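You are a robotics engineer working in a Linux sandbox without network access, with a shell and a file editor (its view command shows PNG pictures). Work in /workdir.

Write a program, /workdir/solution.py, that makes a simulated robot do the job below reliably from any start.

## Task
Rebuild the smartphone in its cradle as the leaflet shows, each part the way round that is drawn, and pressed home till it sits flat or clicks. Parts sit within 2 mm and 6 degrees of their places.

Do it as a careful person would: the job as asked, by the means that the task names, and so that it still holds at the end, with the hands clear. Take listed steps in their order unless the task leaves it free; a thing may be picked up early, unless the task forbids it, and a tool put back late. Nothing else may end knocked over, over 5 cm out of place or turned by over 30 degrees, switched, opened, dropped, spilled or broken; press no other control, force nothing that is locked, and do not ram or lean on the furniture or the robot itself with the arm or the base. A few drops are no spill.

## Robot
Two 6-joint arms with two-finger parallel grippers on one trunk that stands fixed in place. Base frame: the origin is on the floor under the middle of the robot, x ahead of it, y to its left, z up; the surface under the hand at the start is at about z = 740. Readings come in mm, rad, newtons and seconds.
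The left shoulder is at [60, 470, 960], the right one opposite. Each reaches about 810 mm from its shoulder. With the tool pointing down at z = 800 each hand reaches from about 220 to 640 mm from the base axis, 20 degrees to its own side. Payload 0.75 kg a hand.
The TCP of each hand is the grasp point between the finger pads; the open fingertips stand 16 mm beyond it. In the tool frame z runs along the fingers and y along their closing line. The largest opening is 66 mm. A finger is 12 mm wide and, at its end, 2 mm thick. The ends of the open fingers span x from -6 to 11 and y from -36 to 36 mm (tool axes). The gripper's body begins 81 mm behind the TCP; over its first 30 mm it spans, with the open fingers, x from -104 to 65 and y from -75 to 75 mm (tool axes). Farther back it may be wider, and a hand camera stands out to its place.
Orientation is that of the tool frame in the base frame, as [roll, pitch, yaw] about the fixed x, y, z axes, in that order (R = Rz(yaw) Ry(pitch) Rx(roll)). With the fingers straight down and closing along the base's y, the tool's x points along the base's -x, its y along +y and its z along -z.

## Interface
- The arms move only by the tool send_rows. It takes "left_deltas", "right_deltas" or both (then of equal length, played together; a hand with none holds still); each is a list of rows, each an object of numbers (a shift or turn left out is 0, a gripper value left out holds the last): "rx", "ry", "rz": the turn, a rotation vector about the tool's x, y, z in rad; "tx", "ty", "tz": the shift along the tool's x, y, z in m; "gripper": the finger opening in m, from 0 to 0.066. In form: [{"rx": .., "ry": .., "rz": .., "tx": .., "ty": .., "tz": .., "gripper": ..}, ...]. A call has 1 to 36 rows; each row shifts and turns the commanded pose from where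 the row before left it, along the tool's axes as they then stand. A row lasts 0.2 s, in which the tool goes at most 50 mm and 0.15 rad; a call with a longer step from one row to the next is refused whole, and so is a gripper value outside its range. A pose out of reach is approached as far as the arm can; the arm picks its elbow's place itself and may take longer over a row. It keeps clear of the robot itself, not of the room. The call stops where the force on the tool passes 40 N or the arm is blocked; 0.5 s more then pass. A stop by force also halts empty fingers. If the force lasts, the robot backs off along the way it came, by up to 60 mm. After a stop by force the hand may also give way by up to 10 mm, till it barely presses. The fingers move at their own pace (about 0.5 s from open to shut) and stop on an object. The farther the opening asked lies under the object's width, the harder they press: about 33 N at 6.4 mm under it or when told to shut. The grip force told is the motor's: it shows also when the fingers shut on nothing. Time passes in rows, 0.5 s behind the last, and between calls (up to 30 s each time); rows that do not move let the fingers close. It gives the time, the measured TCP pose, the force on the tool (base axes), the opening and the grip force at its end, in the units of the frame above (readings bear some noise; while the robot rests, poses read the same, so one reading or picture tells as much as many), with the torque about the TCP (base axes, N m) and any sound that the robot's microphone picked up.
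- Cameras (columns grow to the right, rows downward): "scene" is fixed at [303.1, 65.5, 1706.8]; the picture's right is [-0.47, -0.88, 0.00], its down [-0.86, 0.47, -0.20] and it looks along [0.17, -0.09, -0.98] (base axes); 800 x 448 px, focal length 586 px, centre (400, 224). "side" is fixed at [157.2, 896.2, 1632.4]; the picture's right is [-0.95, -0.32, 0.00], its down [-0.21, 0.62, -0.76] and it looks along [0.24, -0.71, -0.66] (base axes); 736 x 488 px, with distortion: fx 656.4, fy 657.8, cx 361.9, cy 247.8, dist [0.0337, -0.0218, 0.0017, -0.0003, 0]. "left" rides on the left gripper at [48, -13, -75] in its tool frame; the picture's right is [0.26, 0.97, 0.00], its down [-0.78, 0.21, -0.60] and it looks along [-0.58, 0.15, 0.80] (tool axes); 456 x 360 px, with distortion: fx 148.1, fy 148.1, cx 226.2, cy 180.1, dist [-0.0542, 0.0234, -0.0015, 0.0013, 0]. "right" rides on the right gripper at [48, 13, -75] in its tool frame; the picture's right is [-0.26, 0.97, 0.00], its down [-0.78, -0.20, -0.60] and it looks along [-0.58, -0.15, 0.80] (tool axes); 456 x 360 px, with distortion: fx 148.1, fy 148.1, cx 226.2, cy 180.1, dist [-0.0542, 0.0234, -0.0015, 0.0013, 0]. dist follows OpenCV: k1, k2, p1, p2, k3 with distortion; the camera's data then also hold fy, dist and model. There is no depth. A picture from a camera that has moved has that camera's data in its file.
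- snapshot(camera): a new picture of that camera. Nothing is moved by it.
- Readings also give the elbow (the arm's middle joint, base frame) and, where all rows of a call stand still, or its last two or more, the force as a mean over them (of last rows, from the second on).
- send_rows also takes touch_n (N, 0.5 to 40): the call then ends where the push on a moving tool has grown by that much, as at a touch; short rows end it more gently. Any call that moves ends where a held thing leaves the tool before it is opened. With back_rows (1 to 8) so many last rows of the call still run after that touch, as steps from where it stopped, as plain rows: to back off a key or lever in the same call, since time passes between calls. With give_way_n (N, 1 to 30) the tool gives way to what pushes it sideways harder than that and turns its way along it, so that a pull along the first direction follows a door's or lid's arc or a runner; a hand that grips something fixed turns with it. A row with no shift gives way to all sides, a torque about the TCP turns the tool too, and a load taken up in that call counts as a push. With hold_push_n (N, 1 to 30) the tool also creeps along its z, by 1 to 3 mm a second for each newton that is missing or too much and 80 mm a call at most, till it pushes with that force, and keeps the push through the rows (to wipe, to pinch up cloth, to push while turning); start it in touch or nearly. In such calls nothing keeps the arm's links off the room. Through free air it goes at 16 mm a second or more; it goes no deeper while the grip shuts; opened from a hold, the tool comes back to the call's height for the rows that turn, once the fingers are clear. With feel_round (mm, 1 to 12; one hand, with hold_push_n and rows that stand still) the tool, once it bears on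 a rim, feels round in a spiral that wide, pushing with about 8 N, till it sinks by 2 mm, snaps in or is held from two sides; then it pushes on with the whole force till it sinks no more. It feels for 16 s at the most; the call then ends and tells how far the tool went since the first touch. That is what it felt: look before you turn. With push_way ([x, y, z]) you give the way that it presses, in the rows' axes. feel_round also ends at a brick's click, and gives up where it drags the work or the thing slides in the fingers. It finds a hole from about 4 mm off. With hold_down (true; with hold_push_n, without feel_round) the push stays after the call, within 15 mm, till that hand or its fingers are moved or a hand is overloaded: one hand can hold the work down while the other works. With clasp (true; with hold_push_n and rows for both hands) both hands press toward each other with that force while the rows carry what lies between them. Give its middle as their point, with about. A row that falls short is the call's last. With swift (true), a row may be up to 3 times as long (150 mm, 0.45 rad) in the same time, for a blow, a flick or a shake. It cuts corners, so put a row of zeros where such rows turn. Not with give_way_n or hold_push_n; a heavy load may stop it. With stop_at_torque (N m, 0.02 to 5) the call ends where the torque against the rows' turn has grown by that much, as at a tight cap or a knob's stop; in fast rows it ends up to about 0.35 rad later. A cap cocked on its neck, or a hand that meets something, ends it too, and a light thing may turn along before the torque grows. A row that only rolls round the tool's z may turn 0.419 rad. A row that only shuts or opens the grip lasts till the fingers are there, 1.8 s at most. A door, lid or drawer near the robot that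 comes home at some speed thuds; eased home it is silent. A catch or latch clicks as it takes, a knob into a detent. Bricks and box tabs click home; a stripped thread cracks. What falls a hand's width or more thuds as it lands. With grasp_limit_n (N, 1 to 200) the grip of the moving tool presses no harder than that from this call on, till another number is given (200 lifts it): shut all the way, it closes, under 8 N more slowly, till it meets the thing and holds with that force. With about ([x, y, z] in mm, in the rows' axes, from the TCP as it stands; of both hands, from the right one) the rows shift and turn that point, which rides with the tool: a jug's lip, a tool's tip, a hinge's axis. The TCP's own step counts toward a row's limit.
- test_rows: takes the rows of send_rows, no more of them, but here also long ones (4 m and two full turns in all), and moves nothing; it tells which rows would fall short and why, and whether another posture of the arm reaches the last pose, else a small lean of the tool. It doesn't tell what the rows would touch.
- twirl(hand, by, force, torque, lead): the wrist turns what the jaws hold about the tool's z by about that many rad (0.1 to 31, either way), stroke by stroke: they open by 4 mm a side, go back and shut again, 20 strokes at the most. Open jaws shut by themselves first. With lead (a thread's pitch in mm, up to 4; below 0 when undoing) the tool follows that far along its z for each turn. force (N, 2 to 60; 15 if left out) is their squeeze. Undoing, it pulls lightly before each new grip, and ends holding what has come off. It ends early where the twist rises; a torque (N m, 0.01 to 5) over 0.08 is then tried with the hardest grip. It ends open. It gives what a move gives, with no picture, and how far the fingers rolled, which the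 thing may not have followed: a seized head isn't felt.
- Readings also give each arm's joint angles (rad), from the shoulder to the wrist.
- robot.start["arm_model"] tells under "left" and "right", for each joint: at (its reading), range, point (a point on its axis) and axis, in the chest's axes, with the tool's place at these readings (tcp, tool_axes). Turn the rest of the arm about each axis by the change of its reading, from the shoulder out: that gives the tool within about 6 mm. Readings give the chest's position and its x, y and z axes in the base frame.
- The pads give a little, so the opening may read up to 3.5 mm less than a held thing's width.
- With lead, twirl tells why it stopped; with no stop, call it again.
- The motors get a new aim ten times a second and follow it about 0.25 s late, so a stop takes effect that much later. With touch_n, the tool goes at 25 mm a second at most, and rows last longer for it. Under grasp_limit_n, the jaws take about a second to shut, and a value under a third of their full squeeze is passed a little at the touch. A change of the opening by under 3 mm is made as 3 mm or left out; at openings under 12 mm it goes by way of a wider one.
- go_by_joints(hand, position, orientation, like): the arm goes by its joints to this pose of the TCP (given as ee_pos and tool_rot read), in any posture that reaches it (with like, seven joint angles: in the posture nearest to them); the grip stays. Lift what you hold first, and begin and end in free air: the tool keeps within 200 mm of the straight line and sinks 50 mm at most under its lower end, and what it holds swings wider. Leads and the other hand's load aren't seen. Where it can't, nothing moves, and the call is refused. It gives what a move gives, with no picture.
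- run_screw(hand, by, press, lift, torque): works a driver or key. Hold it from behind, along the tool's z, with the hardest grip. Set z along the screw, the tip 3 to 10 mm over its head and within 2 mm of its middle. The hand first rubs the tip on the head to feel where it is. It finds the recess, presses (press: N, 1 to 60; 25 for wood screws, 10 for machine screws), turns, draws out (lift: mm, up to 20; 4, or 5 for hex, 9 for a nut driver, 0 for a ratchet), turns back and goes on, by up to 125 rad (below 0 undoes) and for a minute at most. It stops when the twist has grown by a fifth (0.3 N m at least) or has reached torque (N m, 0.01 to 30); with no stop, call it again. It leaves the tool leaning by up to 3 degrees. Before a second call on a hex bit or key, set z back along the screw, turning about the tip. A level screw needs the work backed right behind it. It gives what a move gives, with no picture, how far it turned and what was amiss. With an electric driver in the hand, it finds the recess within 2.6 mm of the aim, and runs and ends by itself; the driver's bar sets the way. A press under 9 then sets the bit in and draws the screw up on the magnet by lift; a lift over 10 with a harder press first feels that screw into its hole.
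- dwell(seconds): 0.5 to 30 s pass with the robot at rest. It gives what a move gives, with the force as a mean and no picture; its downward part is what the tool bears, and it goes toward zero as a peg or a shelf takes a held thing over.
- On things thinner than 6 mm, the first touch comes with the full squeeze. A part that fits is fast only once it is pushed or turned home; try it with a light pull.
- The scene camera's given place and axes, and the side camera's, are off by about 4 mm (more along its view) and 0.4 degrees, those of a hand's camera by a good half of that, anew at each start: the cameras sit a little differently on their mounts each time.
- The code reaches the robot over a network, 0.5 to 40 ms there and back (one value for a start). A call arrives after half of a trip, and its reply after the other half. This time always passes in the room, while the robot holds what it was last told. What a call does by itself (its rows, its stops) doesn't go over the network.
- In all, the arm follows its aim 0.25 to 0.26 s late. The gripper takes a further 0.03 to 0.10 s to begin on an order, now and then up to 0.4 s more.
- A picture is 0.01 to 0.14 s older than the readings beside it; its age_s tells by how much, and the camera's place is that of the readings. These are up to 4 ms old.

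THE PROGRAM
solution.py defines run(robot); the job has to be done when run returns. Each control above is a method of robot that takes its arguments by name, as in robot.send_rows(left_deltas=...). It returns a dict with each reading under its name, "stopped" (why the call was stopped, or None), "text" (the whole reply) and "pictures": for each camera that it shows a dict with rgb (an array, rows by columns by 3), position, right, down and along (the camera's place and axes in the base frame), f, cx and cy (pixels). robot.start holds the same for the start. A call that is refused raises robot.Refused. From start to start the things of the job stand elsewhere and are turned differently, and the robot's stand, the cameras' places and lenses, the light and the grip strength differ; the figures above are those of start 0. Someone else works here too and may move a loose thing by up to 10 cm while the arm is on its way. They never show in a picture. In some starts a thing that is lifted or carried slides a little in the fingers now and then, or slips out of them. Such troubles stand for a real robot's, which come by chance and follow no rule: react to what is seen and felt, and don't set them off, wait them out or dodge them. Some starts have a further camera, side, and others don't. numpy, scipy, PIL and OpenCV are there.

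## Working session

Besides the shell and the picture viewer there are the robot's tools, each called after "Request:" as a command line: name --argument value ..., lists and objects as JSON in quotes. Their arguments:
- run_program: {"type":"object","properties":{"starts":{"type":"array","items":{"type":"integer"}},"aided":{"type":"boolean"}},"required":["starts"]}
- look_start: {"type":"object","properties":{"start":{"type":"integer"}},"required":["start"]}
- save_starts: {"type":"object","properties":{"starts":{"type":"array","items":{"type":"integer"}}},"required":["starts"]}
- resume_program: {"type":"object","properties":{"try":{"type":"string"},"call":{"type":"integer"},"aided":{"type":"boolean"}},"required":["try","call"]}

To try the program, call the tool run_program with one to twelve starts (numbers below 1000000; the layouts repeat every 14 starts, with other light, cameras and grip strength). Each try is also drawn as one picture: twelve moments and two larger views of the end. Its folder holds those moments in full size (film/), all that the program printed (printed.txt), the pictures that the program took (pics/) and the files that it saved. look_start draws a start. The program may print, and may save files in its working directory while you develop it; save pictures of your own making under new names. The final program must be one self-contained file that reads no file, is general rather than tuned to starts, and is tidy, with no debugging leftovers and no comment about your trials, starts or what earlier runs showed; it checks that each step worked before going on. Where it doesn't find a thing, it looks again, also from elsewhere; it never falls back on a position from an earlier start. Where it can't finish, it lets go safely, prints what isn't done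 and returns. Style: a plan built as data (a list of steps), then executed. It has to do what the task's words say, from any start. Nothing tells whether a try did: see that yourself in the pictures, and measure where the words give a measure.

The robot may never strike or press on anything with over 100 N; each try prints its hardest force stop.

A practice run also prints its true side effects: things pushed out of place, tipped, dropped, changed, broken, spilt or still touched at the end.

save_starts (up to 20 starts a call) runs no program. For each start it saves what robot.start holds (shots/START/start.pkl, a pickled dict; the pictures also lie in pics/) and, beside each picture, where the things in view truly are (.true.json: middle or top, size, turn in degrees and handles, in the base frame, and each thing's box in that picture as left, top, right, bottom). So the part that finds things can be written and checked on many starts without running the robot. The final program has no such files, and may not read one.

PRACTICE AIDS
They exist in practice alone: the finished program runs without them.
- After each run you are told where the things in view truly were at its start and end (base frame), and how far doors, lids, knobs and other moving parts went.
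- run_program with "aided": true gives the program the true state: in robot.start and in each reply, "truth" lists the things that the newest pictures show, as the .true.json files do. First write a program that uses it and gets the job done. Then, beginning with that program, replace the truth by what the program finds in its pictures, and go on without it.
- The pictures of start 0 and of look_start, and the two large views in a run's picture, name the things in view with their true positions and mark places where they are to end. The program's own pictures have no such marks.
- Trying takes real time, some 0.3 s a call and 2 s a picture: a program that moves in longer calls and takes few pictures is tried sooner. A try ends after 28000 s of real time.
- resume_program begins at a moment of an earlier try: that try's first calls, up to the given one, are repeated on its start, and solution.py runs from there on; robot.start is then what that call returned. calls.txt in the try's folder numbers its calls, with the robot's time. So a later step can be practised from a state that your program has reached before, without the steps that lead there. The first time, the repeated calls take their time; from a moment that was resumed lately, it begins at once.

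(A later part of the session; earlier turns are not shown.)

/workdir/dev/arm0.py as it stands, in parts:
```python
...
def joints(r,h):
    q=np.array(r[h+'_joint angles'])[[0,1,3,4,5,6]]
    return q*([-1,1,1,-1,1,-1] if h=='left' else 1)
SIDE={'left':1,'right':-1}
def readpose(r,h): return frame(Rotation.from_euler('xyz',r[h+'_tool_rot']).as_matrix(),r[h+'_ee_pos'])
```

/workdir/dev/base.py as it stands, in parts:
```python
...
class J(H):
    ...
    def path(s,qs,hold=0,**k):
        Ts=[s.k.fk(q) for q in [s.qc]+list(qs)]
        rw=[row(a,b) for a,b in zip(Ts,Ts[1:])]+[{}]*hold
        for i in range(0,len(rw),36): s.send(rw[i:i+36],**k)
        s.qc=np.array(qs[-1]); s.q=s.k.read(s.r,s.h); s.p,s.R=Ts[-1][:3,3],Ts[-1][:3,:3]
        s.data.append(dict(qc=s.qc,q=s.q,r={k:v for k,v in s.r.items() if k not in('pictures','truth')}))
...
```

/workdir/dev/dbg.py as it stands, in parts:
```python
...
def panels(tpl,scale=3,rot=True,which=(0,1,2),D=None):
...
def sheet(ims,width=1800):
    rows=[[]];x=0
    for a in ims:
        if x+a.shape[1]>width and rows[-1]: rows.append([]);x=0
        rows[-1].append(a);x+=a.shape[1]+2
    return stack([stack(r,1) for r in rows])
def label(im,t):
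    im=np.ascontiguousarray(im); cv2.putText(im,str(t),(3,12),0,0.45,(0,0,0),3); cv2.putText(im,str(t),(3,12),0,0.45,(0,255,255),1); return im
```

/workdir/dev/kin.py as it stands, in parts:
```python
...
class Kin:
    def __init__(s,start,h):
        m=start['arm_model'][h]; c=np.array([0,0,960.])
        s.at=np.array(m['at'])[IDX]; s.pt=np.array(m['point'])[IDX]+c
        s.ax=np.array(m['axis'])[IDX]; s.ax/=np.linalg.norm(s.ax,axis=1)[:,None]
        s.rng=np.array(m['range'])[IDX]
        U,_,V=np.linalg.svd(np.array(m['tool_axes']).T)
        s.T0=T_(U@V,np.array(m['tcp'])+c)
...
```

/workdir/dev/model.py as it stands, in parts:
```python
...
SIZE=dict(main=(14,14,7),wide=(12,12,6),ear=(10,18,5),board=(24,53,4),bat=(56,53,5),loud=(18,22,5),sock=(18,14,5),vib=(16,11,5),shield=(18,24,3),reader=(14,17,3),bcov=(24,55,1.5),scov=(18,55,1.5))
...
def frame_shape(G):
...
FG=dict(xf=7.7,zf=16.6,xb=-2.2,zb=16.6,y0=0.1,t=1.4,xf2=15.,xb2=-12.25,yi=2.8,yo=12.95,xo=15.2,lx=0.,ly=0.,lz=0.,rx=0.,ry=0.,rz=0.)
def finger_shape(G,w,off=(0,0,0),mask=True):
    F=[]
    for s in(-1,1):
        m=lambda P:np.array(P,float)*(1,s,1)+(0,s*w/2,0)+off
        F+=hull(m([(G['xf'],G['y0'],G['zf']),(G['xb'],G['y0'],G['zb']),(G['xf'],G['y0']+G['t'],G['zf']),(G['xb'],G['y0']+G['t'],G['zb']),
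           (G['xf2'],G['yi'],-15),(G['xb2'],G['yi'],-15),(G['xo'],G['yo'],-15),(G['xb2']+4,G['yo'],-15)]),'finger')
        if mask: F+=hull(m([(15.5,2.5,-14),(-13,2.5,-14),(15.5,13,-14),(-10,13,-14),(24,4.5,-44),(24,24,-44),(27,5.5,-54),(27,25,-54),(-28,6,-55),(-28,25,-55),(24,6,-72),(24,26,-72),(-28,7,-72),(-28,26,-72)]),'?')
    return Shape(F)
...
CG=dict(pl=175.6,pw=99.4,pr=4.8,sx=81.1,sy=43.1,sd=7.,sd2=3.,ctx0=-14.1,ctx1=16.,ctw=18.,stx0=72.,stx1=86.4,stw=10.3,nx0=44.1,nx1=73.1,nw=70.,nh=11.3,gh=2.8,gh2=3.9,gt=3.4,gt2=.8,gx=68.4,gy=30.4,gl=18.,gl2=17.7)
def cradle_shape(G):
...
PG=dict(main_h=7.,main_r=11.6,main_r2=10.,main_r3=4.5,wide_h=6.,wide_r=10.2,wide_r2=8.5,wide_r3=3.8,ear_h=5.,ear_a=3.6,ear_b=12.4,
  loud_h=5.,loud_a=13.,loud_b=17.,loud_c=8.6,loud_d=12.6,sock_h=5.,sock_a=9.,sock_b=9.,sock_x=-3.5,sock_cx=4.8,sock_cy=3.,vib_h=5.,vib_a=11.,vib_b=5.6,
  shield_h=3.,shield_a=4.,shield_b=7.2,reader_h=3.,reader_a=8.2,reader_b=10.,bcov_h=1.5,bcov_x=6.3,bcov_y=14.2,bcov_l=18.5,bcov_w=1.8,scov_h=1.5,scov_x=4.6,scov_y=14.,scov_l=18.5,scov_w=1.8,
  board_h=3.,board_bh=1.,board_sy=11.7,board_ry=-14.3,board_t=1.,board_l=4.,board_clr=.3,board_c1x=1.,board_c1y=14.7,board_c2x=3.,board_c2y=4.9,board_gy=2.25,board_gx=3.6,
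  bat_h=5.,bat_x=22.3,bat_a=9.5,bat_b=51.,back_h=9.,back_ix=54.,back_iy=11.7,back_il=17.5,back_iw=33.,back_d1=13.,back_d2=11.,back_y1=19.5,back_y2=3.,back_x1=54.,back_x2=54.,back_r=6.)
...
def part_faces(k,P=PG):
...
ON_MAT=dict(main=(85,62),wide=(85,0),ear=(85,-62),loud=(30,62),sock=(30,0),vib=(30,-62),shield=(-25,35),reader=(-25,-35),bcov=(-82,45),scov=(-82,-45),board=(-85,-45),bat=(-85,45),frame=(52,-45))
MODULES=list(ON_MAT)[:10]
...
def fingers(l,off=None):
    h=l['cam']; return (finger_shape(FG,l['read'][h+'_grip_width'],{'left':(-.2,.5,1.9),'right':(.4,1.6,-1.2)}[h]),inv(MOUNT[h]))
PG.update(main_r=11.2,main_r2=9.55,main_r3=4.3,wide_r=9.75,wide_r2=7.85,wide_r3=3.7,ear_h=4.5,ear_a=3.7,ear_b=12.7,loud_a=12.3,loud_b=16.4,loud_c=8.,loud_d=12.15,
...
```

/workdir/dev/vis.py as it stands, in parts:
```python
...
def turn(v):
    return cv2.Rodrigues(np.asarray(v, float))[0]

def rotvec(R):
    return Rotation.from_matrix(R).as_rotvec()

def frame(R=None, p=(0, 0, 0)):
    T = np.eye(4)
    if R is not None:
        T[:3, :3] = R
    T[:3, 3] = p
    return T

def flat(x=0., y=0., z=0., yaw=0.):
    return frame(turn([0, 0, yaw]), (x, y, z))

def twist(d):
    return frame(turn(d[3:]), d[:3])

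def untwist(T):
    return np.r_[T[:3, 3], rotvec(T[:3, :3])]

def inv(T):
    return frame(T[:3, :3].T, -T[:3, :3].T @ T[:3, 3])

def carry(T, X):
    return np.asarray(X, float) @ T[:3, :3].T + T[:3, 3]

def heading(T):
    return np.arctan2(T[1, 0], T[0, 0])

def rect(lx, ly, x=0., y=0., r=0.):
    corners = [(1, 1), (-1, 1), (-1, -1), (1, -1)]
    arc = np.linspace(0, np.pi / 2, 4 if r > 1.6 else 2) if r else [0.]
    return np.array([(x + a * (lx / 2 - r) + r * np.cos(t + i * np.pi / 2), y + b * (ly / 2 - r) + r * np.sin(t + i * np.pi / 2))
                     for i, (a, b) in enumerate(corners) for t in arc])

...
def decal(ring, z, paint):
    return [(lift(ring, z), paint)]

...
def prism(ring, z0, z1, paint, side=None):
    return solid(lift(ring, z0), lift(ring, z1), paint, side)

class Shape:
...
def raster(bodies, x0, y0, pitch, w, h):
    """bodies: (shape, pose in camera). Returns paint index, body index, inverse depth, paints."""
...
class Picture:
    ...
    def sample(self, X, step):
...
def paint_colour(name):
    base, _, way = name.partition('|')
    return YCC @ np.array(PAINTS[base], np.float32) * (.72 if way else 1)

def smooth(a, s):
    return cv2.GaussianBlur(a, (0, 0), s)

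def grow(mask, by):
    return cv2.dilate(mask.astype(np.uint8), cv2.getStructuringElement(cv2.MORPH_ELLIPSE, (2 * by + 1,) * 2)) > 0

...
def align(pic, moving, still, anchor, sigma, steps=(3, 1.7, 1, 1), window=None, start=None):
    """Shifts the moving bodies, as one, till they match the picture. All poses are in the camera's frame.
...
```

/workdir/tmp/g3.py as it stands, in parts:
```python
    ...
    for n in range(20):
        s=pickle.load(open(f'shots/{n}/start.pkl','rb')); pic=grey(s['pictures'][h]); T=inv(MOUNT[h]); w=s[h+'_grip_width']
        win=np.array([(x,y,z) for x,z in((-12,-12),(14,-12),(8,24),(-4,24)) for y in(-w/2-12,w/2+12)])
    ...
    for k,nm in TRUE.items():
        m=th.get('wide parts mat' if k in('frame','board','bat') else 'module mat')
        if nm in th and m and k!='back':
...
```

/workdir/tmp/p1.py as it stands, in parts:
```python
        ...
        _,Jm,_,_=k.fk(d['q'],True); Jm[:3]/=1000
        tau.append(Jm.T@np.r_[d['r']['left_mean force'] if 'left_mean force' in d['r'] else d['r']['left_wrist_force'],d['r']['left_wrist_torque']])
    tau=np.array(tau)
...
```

View /workdir/tmp/a.png

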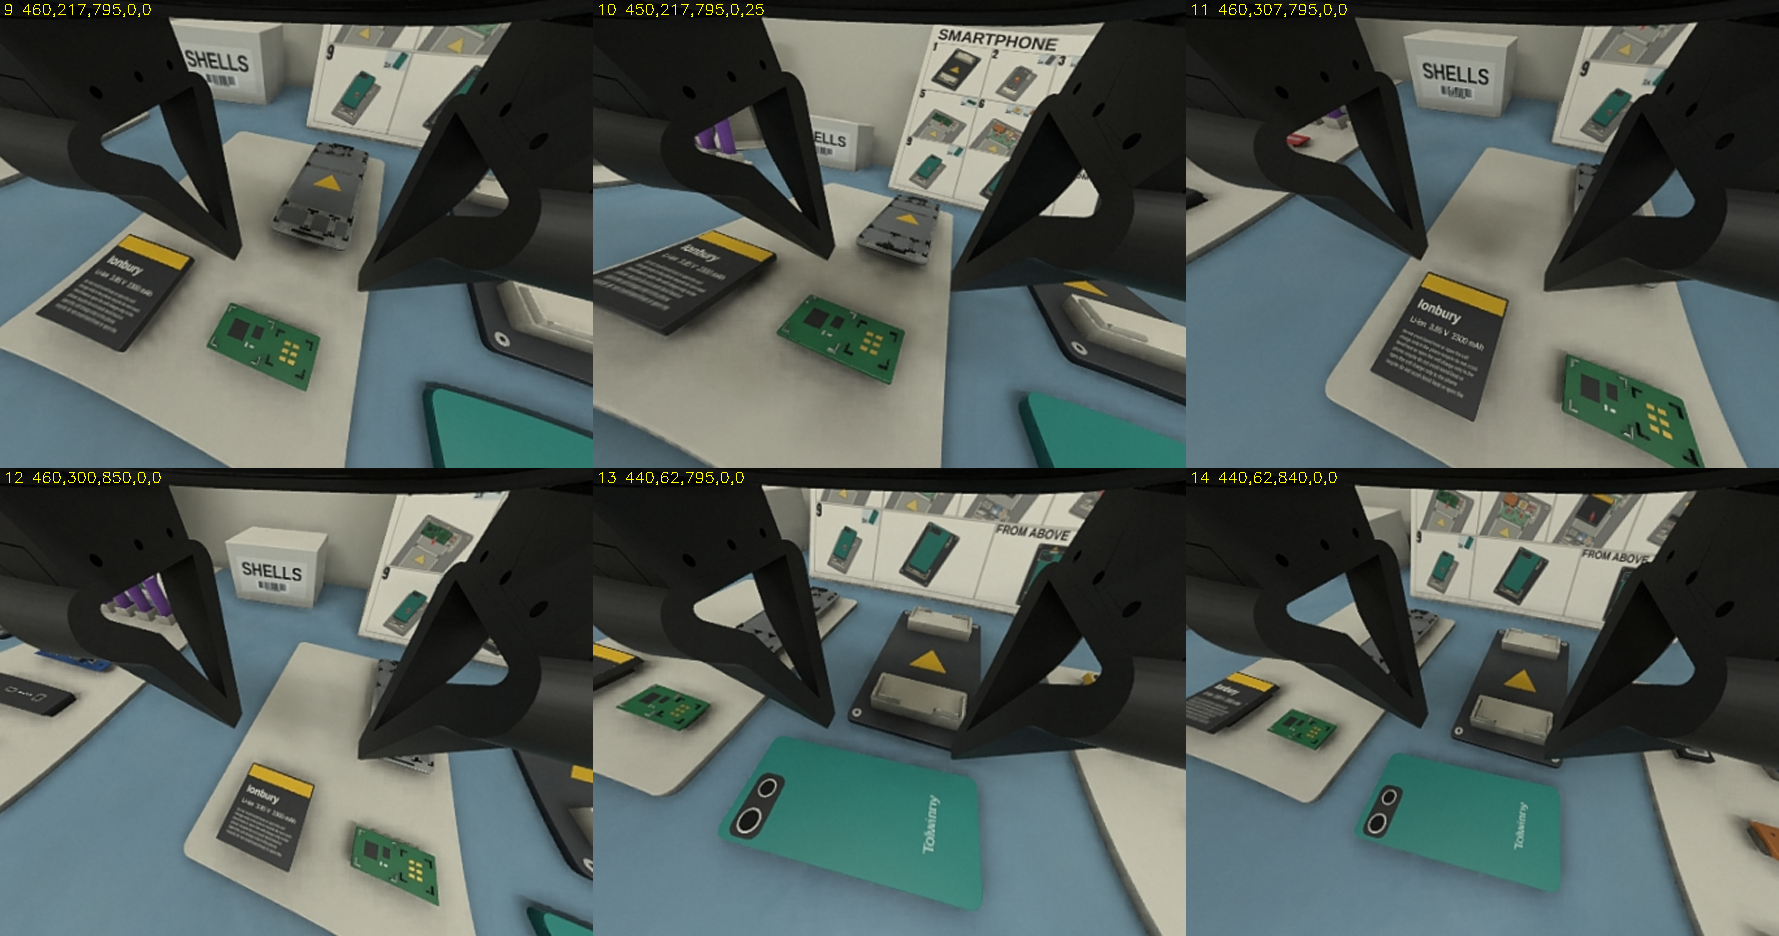

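```bash
cd /workdir; cat > dev/core.py <<'EOF'
from vis import *
import model as M
np.set_printoptions(precision=2, suppress=True, linewidth=200)

# ---------------------------------------------------------------- kinematics
SIDE = {'left': 1, 'right': -1}
OTHER = {'left': 'right', 'right': 'left'}
SHOULDER = {hand: np.array([60., 470. * side, 960.]) for hand, side in SIDE.items()}
LINKS = [(0, 0, 0), (0, 0, 0), (59.55, 0, 300), (300, 0, 0), (0, 0, 0), (0, 0, 0)]
AXES = np.eye(3)[[2, 1, 1, 0, 1, 0]]
WRIST_TO_TOOL = frame([[0, 0, 1], [0, 1, 0], [-1, 0, 0]], (199.7, 0, 0))
JOINT_LIMITS = np.array([(-3.05, -1.8, .25, -3.05, -1.8, -3.04), (3.05, 1.2, 3.1, 3.05, 2.19, 3.04)])
FRICTION = np.array([7, 16, 11, 4, 4, 5]) * 1e-3

def forward(q, hand):
    """The tool's pose at these joint angles, and its Jacobian in the tool's own axes."""
    T, points, axes = frame(None, SHOULDER[hand]), [], []
    for angle, axis, link in zip(q - (0, 0, np.pi / 2, 0, 0, 0), AXES, LINKS):
        T = T @ frame(turn(axis * angle), link)
        points.append(T[:3, 3])
        axes.append(T[:3, :3] @ axis)
    T = T @ WRIST_TO_TOOL
    return T, np.hstack([np.cross(axes, T[:3, 3] - points) @ T[:3, :3], axes @ T[:3, :3]]).T

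def backward(T, hand):
    """Joint angles (elbow up, wrist bent down) for a tool pose; out of reach, the elbow comes out straighter than it can be."""
    W = T @ inv(WRIST_TO_TOOL)
    x, y, z = W[:3, 3] - SHOULDER[hand]
    upper, fore, crook = np.hypot(*LINKS[2][::2]), LINKS[3][0], np.arctan2(*LINKS[2][::2])
    bend = np.arccos(np.clip((x * x + y * y + z * z - upper ** 2 - fore ** 2) / (2 * upper * fore), -1, 1))
    waist = np.arctan2(y, x)
    shoulder = np.arctan2(np.hypot(x, y), z) - np.arctan2(fore * np.sin(bend), upper + fore * np.cos(bend)) - crook
    R = (turn([0, 0, waist]) @ turn([0, shoulder + bend + crook - np.pi / 2, 0])).T @ W[:3, :3]
    return np.array([waist, shoulder, bend + crook, np.arctan2(R[1, 0], -R[2, 0]), np.arccos(R[0, 0]), np.arctan2(R[0, 1], R[0, 2])])

def adjoint(T):
    R = T[:3, :3]
    return np.block([[R, np.cross(T[:3, 3], R.T).T], [np.zeros((3, 3)), R]])

def spread(shift, height, tilt, yaw):
    return np.array([shift, shift, height, tilt, tilt, yaw], float)

# ---------------------------------------------------------------- belief
class Belief:
    """A Kalman filter over the arms' joint offsets and the poses of things, each relative to its parent."""
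    def __init__(self):
        self.local, self.parent, self.slot, self.readings = {}, {}, {}, {}
        self.cov = np.zeros((0, 0))

    def put(self, name, parent, value, sigma):
        if name not in self.slot:
            self.slot[name] = slice(len(self.cov), len(self.cov) + 6)
            self.cov = np.pad(self.cov, (0, 6))
        self.local[name], self.parent[name] = value, parent
        self.cov[self.slot[name]] = self.cov[:, self.slot[name]] = 0
        self.loosen(name, sigma)

    def loosen(self, name, sigma):
        self.cov[self.slot[name], self.slot[name]] += np.diag(np.square(sigma))

    def fade(self, name, keep, sigma):
        self.local[name] = twist(keep * untwist(self.local[name]))
        self.cov[self.slot[name]] *= keep
        self.cov[:, self.slot[name]] *= keep
        self.loosen(name, sigma * np.sqrt(1 - keep ** 2))

    def locate(self, name, seen_from=None):
        """A pose, and how it changes with the state, in its own axes."""
        J = np.zeros((6, len(self.cov)))
        if name is None:
            T = np.eye(4)
        elif name in self.readings:
            read, q = self.readings[name]
            T, J[:, self.slot[name]] = forward(q + self.local[name], self.parent[name])
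            T = read @ T
        else:
            T, J = self.locate(self.parent[name])
            T, J = T @ self.local[name], adjoint(inv(self.local[name])) @ J
            J[:, self.slot[name]] += np.eye(6)
        if seen_from is not None:
            origin, K = self.locate(seen_from)
            T = inv(origin) @ T
            J = J - adjoint(inv(T)) @ K
        return T, J

    def pose(self, name, seen_from=None):
        return self.locate(name, seen_from)[0]

    def doubt(self, name, seen_from=None):
        J = self.locate(name, seen_from)[1]
        return J @ self.cov @ J.T

    def hand_over(self, name, parent, sigma):
        T, J = self.locate(name, parent)
        self.cov[self.slot[name]] = J @ self.cov
        self.cov[:, self.slot[name]] = self.cov @ J.T
        self.local[name], self.parent[name] = T, parent
        self.loosen(name, sigma)

    def learn(self, J, prior, shift, information):
        """Takes in that the quantity J, expected within the covariance prior, is best estimated as shift."""
        gain = self.cov @ J.T @ np.linalg.inv(prior)
        step = gain @ shift
        self.cov -= gain @ (prior - np.linalg.inv(np.linalg.inv(prior) + information)) @ gain.T
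        self.cov = (self.cov + self.cov.T) / 2
        for name, slot in self.slot.items():
            self.local[name] = self.local[name] + step[slot] if name in self.readings else self.local[name] @ twist(step[slot])

    def fix(self, name, seen_from, pose, sigma):
        """Takes in that a thing lies at this pose, within sigma."""
        T, J = self.locate(name, seen_from)
        prior, information = J @ self.cov @ J.T + 1e-9 * np.eye(6), np.diag(1 / np.square(sigma))
        self.learn(J, prior, np.linalg.solve(np.linalg.inv(prior) + information, information @ untwist(inv(T) @ pose)), information)

    def family(self, name):
        return [name] + [n for child, parent in self.parent.items() if parent == name and child not in self.readings for n in self.family(child)]

# ---------------------------------------------------------------- arm
WOBBLE = spread(.5, .5, .005, .005)

def row_between(A, B):
    d = untwist(inv(A) @ B)
    return dict(zip(('tx', 'ty', 'tz', 'rx', 'ry', 'rz'), map(float, np.r_[d[:3] / 1000, d[3:]])))

class Arm:
    def __init__(self, robot, belief, hand):
        self.robot, self.belief, self.hand = robot, belief, hand
        self.joints, self.tool, self.camera = (f'{hand} {what}' for what in ('joints', 'tool', 'camera'))
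        self.slack, self.q, self.blur = np.zeros(6), None, .8
        belief.put(self.joints, hand, np.zeros(6), [.012, .008, .008, .05, .05, .05])
        belief.put(self.tool, self.joints, np.eye(4), WOBBLE)
        self.take(robot.start)
        self.aim = self.q
        belief.put(self.camera, self.tool, inv(self.read) @ Picture(robot.start['pictures'][hand]).pose, spread(2.2, 2.2, .006, .006))

    def take(self, reply):
        """Takes the readings of a reply."""
        told = {key.partition('_')[2]: np.array(value, float) for key, value in reply.items() if key.startswith(self.hand + '_')}
        read = frame(Rotation.from_euler('xyz', told['tool_rot']).as_matrix(), told['ee_pos'])
        q = told['joint angles'][[0, 1, 3, 4, 5, 6]] * (1 if self.hand == 'right' else np.array([-1, 1, 1, -1, 1, -1]))
        if self.q is not None:
            moved = untwist(inv(self.read) @ read)
            self.belief.fade(self.tool, np.exp(-np.linalg.norm(moved * (1, 1, 1, 200, 200, 200)) / 200), WOBBLE)
        self.read, self.q, self.reply = read, q, reply
        self.opening, self.force = float(told['grip_width']), told['wrist_force']
        self.belief.readings[self.joints] = read @ inv(forward(q, self.hand)[0]), q

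    def pose(self):
        return self.belief.pose(self.tool)

    def angles_for(self, T):
        """The joint readings at which the tool truly has this pose."""
        return backward(T @ inv(self.belief.local[self.tool]), self.hand) - self.belief.local[self.joints]

    def send(self, aims, opening=None, rest=0, pace=1., **options):
        """Leads the joints' aim through these angles."""
        rows, last = [], self.aim
        for aim in np.clip(aims, *JOINT_LIMITS):
            count = 1
            while True:
                poses = [forward(last + (aim - last) * i / count, self.hand)[0] for i in range(count + 1)]
                steps = np.array([untwist(inv(A) @ B) for A, B in zip(poses, poses[1:])])
                excess = max(np.linalg.norm(steps[:, :3], axis=1).max() / 48, np.linalg.norm(steps[:, 3:], axis=1).max() / .145) / pace
                if excess <= 1:
                    break
                count = int(np.ceil(count * excess))
            rows += [row_between(A, B) for A, B in zip(poses, poses[1:])]
            self.slack = np.clip(self.slack + aim - last, -FRICTION, FRICTION)
            last = aim
        if opening is not None:
            rows[0]['gripper'] = float(np.clip(opening / 1000, 0, .066))
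        rows += [{}] * rest
        self.aim = last
        for first in range(0, len(rows), 36):
            self.take(self.robot.send_rows(**{self.hand + '_deltas': rows[first:first + 36]}, **options))
            if self.reply['stopped'] or 'short' in self.reply['text']:
                print('SEND', self.reply['stopped'], [l for l in self.reply['text'].split('\n') if 'short' in l])
                self.aim, self.slack = self.q, np.zeros(6)
                return False
        return True

    def travel(self, poses, opening=None, rest=1, **options):
        lag = self.aim - self.q - self.slack
        return self.send([self.angles_for(T) + np.clip(lag, -.03, .03) for T in poses], opening, rest, **options)

    def error(self, T):
        return untwist(inv(self.pose()) @ T)

    def nudge(self, T, gain=1., **options):
        """One step toward a nearby pose, taking up the friction of each joint that has to move."""
        weight = np.array([1, 1, 1, 40, 40, 40.])
        J = forward(self.q + self.belief.local[self.joints], self.hand)[1] * weight[:, None]
        step = gain * np.linalg.solve(J.T @ J + 25 * np.eye(6), J.T @ (self.error(T) * weight))
        moving = np.abs(step) * np.linalg.norm(J, axis=0) > .12
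        before, slack = self.q, self.slack
        push = step + moving * (.8 * np.sign(step) * FRICTION - slack) * (np.sign(step) * slack < .8 * FRICTION)
        done = self.send([self.aim + push], **options)
        self.last = step, push, self.q - before
        return done
EOF
cat > dev/cell.py <<'EOF'
from core import *
from model import G, PG, CG, FG, ON_MAT, MODULES, SIZE
import pickle, time, dbg
FGT = {**FG, **{k: FG[k] + .7 for k in ('xf', 'xb', 'xf2', 'xb2', 'xo')}}
TABLE_Z = 740.
def mat_faces(length, keys):
    F = prism(rect(length, 190, r=7.5), -6, 0, 'mat')
    for k in keys:
        L, W = (136, 60) if k == 'frame' else SIZE[k][:2]
        F += prism(rect(.6 * L, .6 * W, *ON_MAT[k]), 0, 7, 'stand')
    return F
MATS = {'module mat': MODULES, 'wide mat': ['board', 'bat', 'frame']}
SHAPES = {k: Shape(M.part_faces(k)) for k in list(SIZE) + ['back']}
SHAPES.update({'frame': M.frame_shape(G), 'cradle': M.cradle_shape(CG), 'module mat': Shape(mat_faces(230, MODULES)), 'wide mat': Shape(mat_faces(260, MATS['wide mat']))})
GROUND = [(M.TABLE, np.eye(4)), (M.BEYOND, np.eye(4))]
TIP = np.array([3.5, 0, 16.6])

def tool_over(T, heading_, lean, tip=(0, 0, 0)):
    """The tool pose whose fingertips are at a point of T, with the tool's x toward heading_, leaning about the closing line."""
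    R = turn([0, 0, heading_]) @ turn([0, -lean, 0]) @ np.diag([1., -1, -1])
    point = TIP - (5 * np.clip(lean / .4, -1, 1), 0, 0)
    low = min(R[2] @ (TIP + (x, 0, 0) - point) for x in (-5, 5))
    return T @ frame(R, np.array(tip, float) - R @ point - (0, 0, low))

def raised(T, by):
    return flat(z=by) @ T

def band_pass(image, pixels):
    return smooth(image, .8) - smooth(image, pixels)

def top_view(bodies, half, pitch):
    n = 2 * int(half / pitch) + 1
    above = inv(frame(np.diag([1., -1, -1]), (0, 0, 3000)))
    fine = pitch / 2 / 3000
    face, _, drawn = raster([(s, above @ T) for s, T in bodies], -(n - .5) * fine, -(n - .5) * fine, fine, 2 * n, 2 * n)
    known = np.array([p != '?' for p, _ in drawn], np.float32)[face]
    colours = np.array([paint_colour(p) if p != '?' else (0, 0, 0) for p, _ in drawn], np.float32)[face]
    return [cv2.resize(a, (n, n), interpolation=cv2.INTER_AREA)[::-1] for a in (colours, known)]

class Cell:
    def __init__(self, robot):
        self.robot, self.belief = robot, Belief()
        self.arms = {hand: Arm(robot, self.belief, hand) for hand in SIDE}
        self.log, self.panels = [], []
        self.verbose = True

    def bodies(self, names, arm):
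        view = inv(self.belief.pose(arm.camera))
        return [(M.finger_shape(FGT, arm.opening) if n == arm.tool else SHAPES[n], view @ self.belief.pose(n)) for n in names]

    def scenery(self, arm, but=()):
        view = inv(self.belief.pose(arm.camera))
        names = [n for n in self.belief.local if (n in SHAPES or n == arm.tool) and n not in but]
        return self.bodies(names, arm) + [(s, view @ T) for s, T in GROUND]

    def picture(self, arm, given=None, tag=''):
        raw = given or self.robot.snapshot(camera=arm.hand)['pictures'][arm.hand]
        pic = Picture(raw)
        pic.blur = arm.blur
        self.log.append(dict(tag=tag, cam=arm.hand, pic=raw, read={k: v for k, v in arm.reply.items() if k not in ('pictures', 'truth', 'arm_model')},
                             poses={n: self.belief.pose(n, arm.camera) for n in self.belief.local}, world=self.belief.pose(arm.camera)))
        return pic

    def match(self, arm, pic, name, start=None, alone=False):
        T, J = self.belief.locate(name, arm.camera)
        prior = J @ self.belief.cov @ J.T + np.diag(np.square(spread(.06, .1, .001, .001)))
        names = [name] if alone or name == arm.tool else self.belief.family(name)
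        size = np.abs(SHAPES[name].v).max() if name in SHAPES else 40
        pixels = pic.f[0] / np.linalg.norm(T[:3, 3]) * np.sqrt(np.diag(prior) @ np.square([1, 1, .3, .3 * size, .3 * size, size]))
        steps = (3, 1.7, 1, 1) if pixels > 2.5 else (1.7, 1, 1) if pixels > 1 else (1, 1)
        shift, information, template = align(pic, self.bodies(names, arm), self.scenery(arm, names), T, prior, steps, start=start)
        return template.likeness(), (J, prior, untwist(shift), information), template

    def accept(self, arm, name, found, least):
        likeness, result, template = found
        J, prior, shift, information = result
        if self.verbose:
            print(f'  see {arm.hand[0]} {name:10s} like {likeness:.2f} shift', shift[:3], shift[3:] * 1e3, 'chi %.1f' % np.sqrt(shift @ np.linalg.solve(prior, shift)),
                  'sd', np.sqrt(np.diag(np.linalg.inv(np.linalg.inv(prior) + information))) * (1, 1, 1, 1e3, 1e3, 1e3), 'blur %.2f' % arm.blur)
            self.panels.append(dbg.label(dbg.panels(template, 1 if max(template.size) > 200 else 2, which=(0, 1)), f'{len(self.log) - 1} {name} {likeness:.2f}'))
        if likeness < least:
            return False
        self.belief.learn(*result)
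        if likeness > .7:
            arm.blur = float(np.sqrt(np.clip(arm.blur ** 2 + template.softer, .3, 2.5)))
        return True

    def see(self, arm, pic, name, least=.55, **options):
        return self.accept(arm, name, self.match(arm, pic, name, **options), least)

    def candidates(self, arm, pic, name, radius, yaws, ground, count=3):
        """Level poses near the believed one at which the thing's top view is like the picture."""
        guess, names = self.belief.pose(name), self.belief.family(name)
        bodies = [(SHAPES[n], self.belief.pose(n, name)) for n in names]
        points = np.vstack([carry(T, s.v) for s, T in bodies])
        half, top = np.hypot(*points[:, :2].T).max(), points[:, 2].max()
        camera = self.belief.pose(arm.camera)
        pitch = max(half / 45, .8 * (camera[2, 3] - guess[2, 3]) / pic.f[0])
        margin = 3 * pitch
        bodies.append((Shape(decal(rect(*(np.ptp(points[:, :2], axis=0) + 2 * margin)), points[:, 2].min() - .1, ground)), np.eye(4)))
        n = int((radius + half + 1.5 * margin) / pitch)
        x, y = np.meshgrid(*[np.arange(-n, n + 1) * pitch] * 2)
        X = carry(inv(camera), np.c_[x.ravel(), y.ravel(), np.full(x.size, .6 * top)] + guess[:3, 3])
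        X[:, 2] = np.maximum(X[:, 2], 1)
        image, inside = pic.sample(X, 1)
        blocked = raster(self.bodies([arm.tool], arm), -2, -2, .02, 200, 200)[0] > 0
        cell = np.clip(np.round((X[:, :2] / X[:, 2:] + 2) / .02), 0, 199).astype(int)
        inside = (inside & ~grow(blocked, 2)[cell[:, 1], cell[:, 0]]).reshape(x.shape).astype(np.float32)

        def structure(colours, known):
            known = known[..., None]
            near, far = (smooth(colours * known, s) / (smooth(known, s)[..., None] + 1e-3) for s in (.9, 4))
            return (near - far) * known * np.float32([1, 2, 2])

        image = structure(image.reshape(*x.shape, 3), inside)
        found = []
        for yaw in heading(guess) + np.asarray(yaws):
            colours, known = top_view([(s, flat(yaw=yaw) @ T) for s, T in bodies], half + 1.5 * margin, pitch)
            pattern = structure(colours, (known > .99).astype(np.float32))
            power = cv2.matchTemplate((image * image).sum(2), known, cv2.TM_CCORR)
            score = cv2.matchTemplate(image, pattern, cv2.TM_CCORR) / np.sqrt((pattern * pattern).sum() * (np.maximum(power, 0) + .05 * (pattern * pattern).sum()))
            for _ in range(2):
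                _, best, _, at = cv2.minMaxLoc(score)
                found.append((best, *(guess[:2, 3] + (np.array(at) - len(score) // 2) * pitch), yaw))
                cv2.circle(score, at, 6, -1, -1)
        kept = []
        for score, x, y, yaw in sorted(found, reverse=True):
            if all(np.hypot(x - a, y - b) > 5 * pitch or np.cos(yaw - c) < .9 for a, b, c in kept):
                kept.append((x, y, yaw))
                if self.verbose and len(kept) <= count: print('   cand', name, np.round([score, x, y, np.degrees(yaw)], 2))
        return [flat(x, y, guess[2, 3], yaw) for x, y, yaw in kept[:count]]

    def search(self, arm, pic, name, radius, yaws, ground='table', least=.55, count=2):
        """Looks for a thing around its believed place, and takes the best match."""
        results = []
        poses = self.candidates(arm, pic, name, radius, yaws, ground, count)
        before = self.belief.local[name]
        for pose in poses:
            self.belief.local[name] = self.belief.pose(None, self.belief.parent[name]) @ pose
            results.append((self.match(arm, pic, name), self.belief.local[name]))
            if results[-1][0][0] > .75:
                break
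        found, self.belief.local[name] = max(results, key=lambda r: r[0][0])
        if self.accept(arm, name, found, least):
            return True
        self.belief.local[name] = before
        return False

    def lay_mat(self, mat, x, y):
        self.belief.put(mat, None, flat(x, y, TABLE_Z + 6), spread(30, .2, .001, .2))
        for k in MATS[mat]:
            self.belief.put(k, mat, flat(*ON_MAT[k], 7), spread(.5, .15, .004, .01))

    def save(self):
        pickle.dump(self.log, open('log.pkl', 'wb'))
        for i in range(0, len(self.panels), 24):
            cv2.imwrite(f'fits{i // 24}.png', dbg.sheet(self.panels[i:i + 24]))
EOF
cat > tmp/t1.py <<'EOF'
import sys; sys.path.insert(0,'/workdir/dev')
from cell import *
rng=np.random.default_rng(0)
for h in SIDE:
    for i in range(3):
        q=np.array([-.5*SIDE[h],.8,.7,0,.9,0])+rng.uniform(-1,1,6)*(.3,.2,.2,1,.5,3)
        print(abs(backward(forward(q,h)[0],h)-q).max())
T,J=forward(q,h); d=rng.normal(size=6)*1e-5
print(untwist(inv(T)@forward(q+d,h)[0])*1e5,J@d*1e5)
for h,p,hd,l in [('left',(470,120,900),0,30),('left',(520,200,860),0,30),('right',(470,-150,900),0,30),('left',(594,63,764),0,30),('right',(489,44,764),90,30),('right',(489,44,764),-90,-30),('left',(540,44,764),0,25),('left',(553,212,755),0,25)]:
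    T=tool_over(flat(*p),np.radians(hd),np.radians(l)); print(h,p,backward(T,h))
EOF
python3 tmp/t1.py
```

```text
2.6645352591003757e-15
1.9984014443252818e-15
5.551115123125783e-16
1.6653345369377348e-15
5.551115123125783e-16
6.661338147750939e-16
[ 176.29 -280.31  -14.12    0.62   -0.89    2.99] [ 176.29 -280.31  -14.11    0.62   -0.89    2.99]
left (470, 120, 900) [-0.86  0.46  1.51  0.51  0.88  2.02]
left (520, 200, 860) [-0.65  0.46  1.65  0.51  0.67  2.14]
right (470, -150, 900) [ 0.81  0.39  1.62 -0.52  0.83 -2.03]
left (594, 63, 764) [-0.76  1.16  0.65  0.43  0.98  2.2 ]
right (489, 44, 764) [0.76 1.17 0.63 0.44 1.01 2.15]
right (489, 44, 764) [ 0.77  1.2   0.56  0.43  1.04 -0.96]
left (540, 44, 764) [-0.83  1.07  0.81  0.38  0.99  2.14]
left (553, 212, 755) [-0.57  0.74  1.52  0.45  0.56  2.23]
```

```bash
cd /workdir; cat > dev/skills.py <<'EOF'
from cell import *
rad = np.radians

def survey(c):
    b, left, right = c.belief, c.arms['left'], c.arms['right']
    for arm in (left, right):
        pic = c.picture(arm, c.robot.start['pictures'][arm.hand], 'start')
        pic.rgb[..., 1:] = 0
        c.see(arm, pic, arm.tool)
    b.put('cradle', None, flat(540, 20, TABLE_Z + 6), spread(30, .1, .0005, .1))
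    right.travel([tool_over(flat(380, -330, 930), 0, rad(20))])
    left.travel([tool_over(flat(500, 90, 870), 0, rad(35))], rest=2)
    pic = c.picture(left, tag='survey')
    c.search(left, pic, 'cradle', 130, rad([-10, -5, 0, 5, 10]))
    c.see(left, pic, 'cradle')
    left.travel([tool_over(flat(490, 230, 870), 0, rad(35))], rest=2)
    pic = c.picture(left, tag='survey')
    c.lay_mat('wide mat', 495, 220)
    c.search(left, pic, 'wide mat', 130, rad(np.arange(-28, 29, 4)))
    b.put('back', None, flat(500, 230, TABLE_Z + 4), spread(10, 3, .05, .2))
    c.search(left, pic, 'back', 240, rad(np.arange(0, 360, 8)), 'mat', count=3)
    right.travel([tool_over(flat(490, -170, 870), 0, rad(35))], rest=2)
    pic = c.picture(right, tag='survey')
    c.lay_mat('module mat', 495, -190)
    c.search(right, pic, 'module mat', 130, rad(np.arange(-28, 29, 4)))
    c.see(right, pic, 'module mat')

def report(c):
    for n in c.belief.local:
        if n in SHAPES and c.belief.parent[n] != 'module mat':
            T = c.belief.pose(n); print(n, T[:3, 3], np.degrees(rotvec(T[:3, :3])), np.sqrt(np.diag(c.belief.doubt(n))) * (1, 1, 1, 1e3, 1e3, 1e3))
    for a in c.arms.values(): print(a.hand, c.belief.local[a.joints] * 1e3)
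EOF
cat > solution.py <<'EOF'
import sys; sys.path.insert(0,'/workdir/dev')
from skills import *
def run(robot):
    c=Cell(robot)
    try:
        survey(c); report(c)
        L=c.arms['left']; b=c.belief
        for tgt,lean in (((0,0,20),25),((54,19.5,25),32),((-11,0,25),20),((56,-17.5,25),38)):
            T=tool_over(b.pose('cradle'),0,rad(lean),tgt)
            L.travel([raised(T,25),raised(T,5),T],rest=1)
            c.see(L,c.picture(L),'cradle')
            print('q',L.q)
            for k in range(2):
                T=tool_over(b.pose('cradle'),0,rad(lean),np.add(tgt,(k*2,-k*1.5,-k*4)))
                for i in range(7):
                    e=L.error(T); R=L.pose()[:3,:3]
                    L.nudge(T)
                    print('err',R@e[:3],R@e[3:]*1e3,'step',L.last[0]*1e3,'push',L.last[1]*1e3,'got',L.last[2]*1e3)
                print()
        report(c)
    finally: c.save()
EOF
```

```text
(no output)
```

Request:
run_program --starts '[14]' --aided true

```text
start 14: the program ran to its end; ended at 67 s after 71 calls; force stops 0; side effects: none; picture: runs/010_start14/film.png
truly, at the start (base frame, mm): screen frame middle [553.0, 212.0, 756.0], turned -92.0 degrees; earpiece middle [559.0, -226.0, 755.0], turned -86.0 degrees; loudspeaker middle [496.0, -106.0, 756.0], turned -86.0 degrees; vibration unit middle [504.0, -230.0, 756.0], turned -86.0 degrees; main board middle [416.0, 217.0, 755.0], turned -92.0 degrees; flat battery pack middle [420.0, 307.0, 756.0], turned -92.0 degrees; main camera middle [551.0, -102.0, 756.0], turned -86.0 degrees; wide camera middle [555.0, -164.0, 756.0], turned -86.0 degrees; charging socket block middle [500.0, -168.0, 756.0], turned -86.0 degrees; chip shield middle [443.0, -137.0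, 754.0], turned -86.0 degrees; card reader middle [447.0, -207.0, 754.0], turned -86.0 degrees; board cover middle [385.0, -131.0, 754.0], turned -86.0 degrees; speaker cover middle [391.0, -220.0, 754.0], turned -86.0 degrees; back cover middle [399.0, 62.0, 744.0], turned 5.0 degrees; module mat middle [470.0, -170.0, 746.0], turned -86.0 degrees; wide plug middle [355.0, -458.0, 744.0], turned -90.0 degrees
truly, at the end (base frame, mm): screen frame middle [553.0, 212.0, 756.0], turned -92.0 degrees; earpiece middle [559.0, -226.0, 755.0], turned -86.0 degrees; loudspeaker middle [496.0, -106.0, 756.0], turned -86.0 degrees; vibration unit middle [504.0, -230.0, 756.0], turned -86.0 degrees; main board middle [416.0, 217.0, 755.0], turned -92.0 degrees; flat battery pack middle [420.0, 307.0, 756.0], turned -92.0 degrees; main camera middle [551.0, -102.0, 756.0], turned -86.0 degrees; wide camera middle [555.0, -164.0, 756.0], turned -86.0 degrees; charging socket block middle [500.0, -168.0, 756.0], turned -86.0 degrees; chip shield middle [443.0, -137.0, 754.0], turned -86.0 degrees; card reader middle [447.0, -207.0, 754.0], turned -86.0 degrees; board cover middle [385.0, -131.0, 754.0], turned -86.0 degrees; speaker cover middle [391.0, -220.0, 754.0], turned -86.0 degrees; back cover middle [399.0, 62.0, 744.0], turned 5.0 degrees; module mat middle [470.0, -170.0, 746.0], turned -86.0 degrees; leaflet middle [777.0, 58.0, 873.0], turned -91.0 degrees
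 -7.2    5.25 -65.82] [65.31 65.22  8.78] step [ -2.76 104.67 -19.01   2.32   6.57  -7.49] push [-15.36 113.47 -37.57   2.32  13.77 -16.49] got [ -5.  16. -62.   1.  20.  -9.]
err [ -9.06  10.35 -77.58] [90.9  86.22 -3.82] step [ 1.93 85.39 45.16  0.06 -6.44  1.96] push [ 14.53  94.19  64.96   0.06 -13.64   1.96] got [  3. -20.  62.   4. -16.  -4.]
err [ -6.89   5.56 -68.29] [69.96 66.99 -1.65] step [ -0.81 103.1   -8.66  -0.02  -2.41   1.76] push [-13.41 111.9  -28.46  -0.02  -2.41   1.76] got [ -2.  28. -62.  -7.  12.  14.]

err [ -6.86   8.58 -76.05] [81.48 79.77  4.12] step [  2.11 110.64  -5.08  -1.84   2.33   2.71] push [ 14.13 119.44  -5.08  -9.02   9.53   2.71] got [  4. -15.  55.   0. -12. -10.]
err [ -4.45   3.48 -65.47] [67.29 57.87  0.93] step [ -1.53 127.45 -60.98   0.32  10.15  10.19] push [-14.13 136.25 -60.98   0.32  10.15  12.76] got [ -2. -11. -42.   0.   0.   7.]
err [ -8.81   9.79 -89.45] [98.97 95.92  8.31] step [  0.14 118.86  13.45   2.47   5.02  -4.86] push [  0.14 127.66  33.25   9.35   5.02 -13.86] got [-2.  0.  2. 10. 16. -5.]
err [ -7.93   7.01 -89.17] [86.55 92.75 -3.79] step [  1.69 119.41  14.37  -6.37 -12.     0.35] push [ 14.15 128.21  14.37 -13.57 -19.2    0.35] got [  2.  -5.  11. -10. -18.  -4.]
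err [ -7.97   9.17 -88.15] [101.21  90.95   1.11] step [  0.54 121.92   5.95   3.25   2.64   3.92] push [  0.54 130.72   5.95  10.45   9.84  12.57] got [  2.  17. -32.  -4.  26.  21.]
err [ -8.74   6.08 -86.39] [83.38 84.21 -0.29] step [ -2.11 115.03  17.56   3.2  -13.52 -10.38] push [-14.71 123.83  17.56   3.2  -20.72 -19.38] got [ -5. -12.  37.  11. -22. -19.]
err [ -6.15   8.77 -82.87] [85.34 86.15  3.77] step [  3.73 122.55  -9.06  -4.6    0.71   4.22] push [ 16.33 131.35 -28.86 -11.8    7.91  13.22] got [  8.  11. -24. -12.   5.  10.]

cradle [558.86  55.63 746.03] [-0.   -0.    1.69] [2.84 3.22 0.1  0.5  0.5  8.15]
wide mat [515.47 268.78 745.8 ] [-0.   -0.01 -0.77] [1.65 2.96 0.19 0.98 0.98 8.63]
board [429.87 224.93 752.79] [-0.   -0.01 -0.77] [ 1.93  2.58  0.26  4.12  4.12 13.21]
bat [431.09 314.92 752.78] [-0.   -0.01 -0.77] [ 1.58  2.58  0.26  4.12  4.12 13.21]
frame [566.86 223.08 752.82] [-0.   -0.01 -0.77] [ 1.93  3.32  0.25  4.12  4.12 13.21]
back [577.15 393.09 740.29] [-4.7  -0.37 -2.4 ] [ 1.82  3.55  1.88 10.57 15.96 13.39]
module mat [ 478.32 -173.08  746.02] [0.   0.02 4.94] [ 1.99  4.16  0.2   1.    1.   35.82]
left [ 18.96  -4.47  10.67  10.9  -60.56 -52.32]
right [ -3.33   5.35  -7.07 -32.58 -17.68  20.59]
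```

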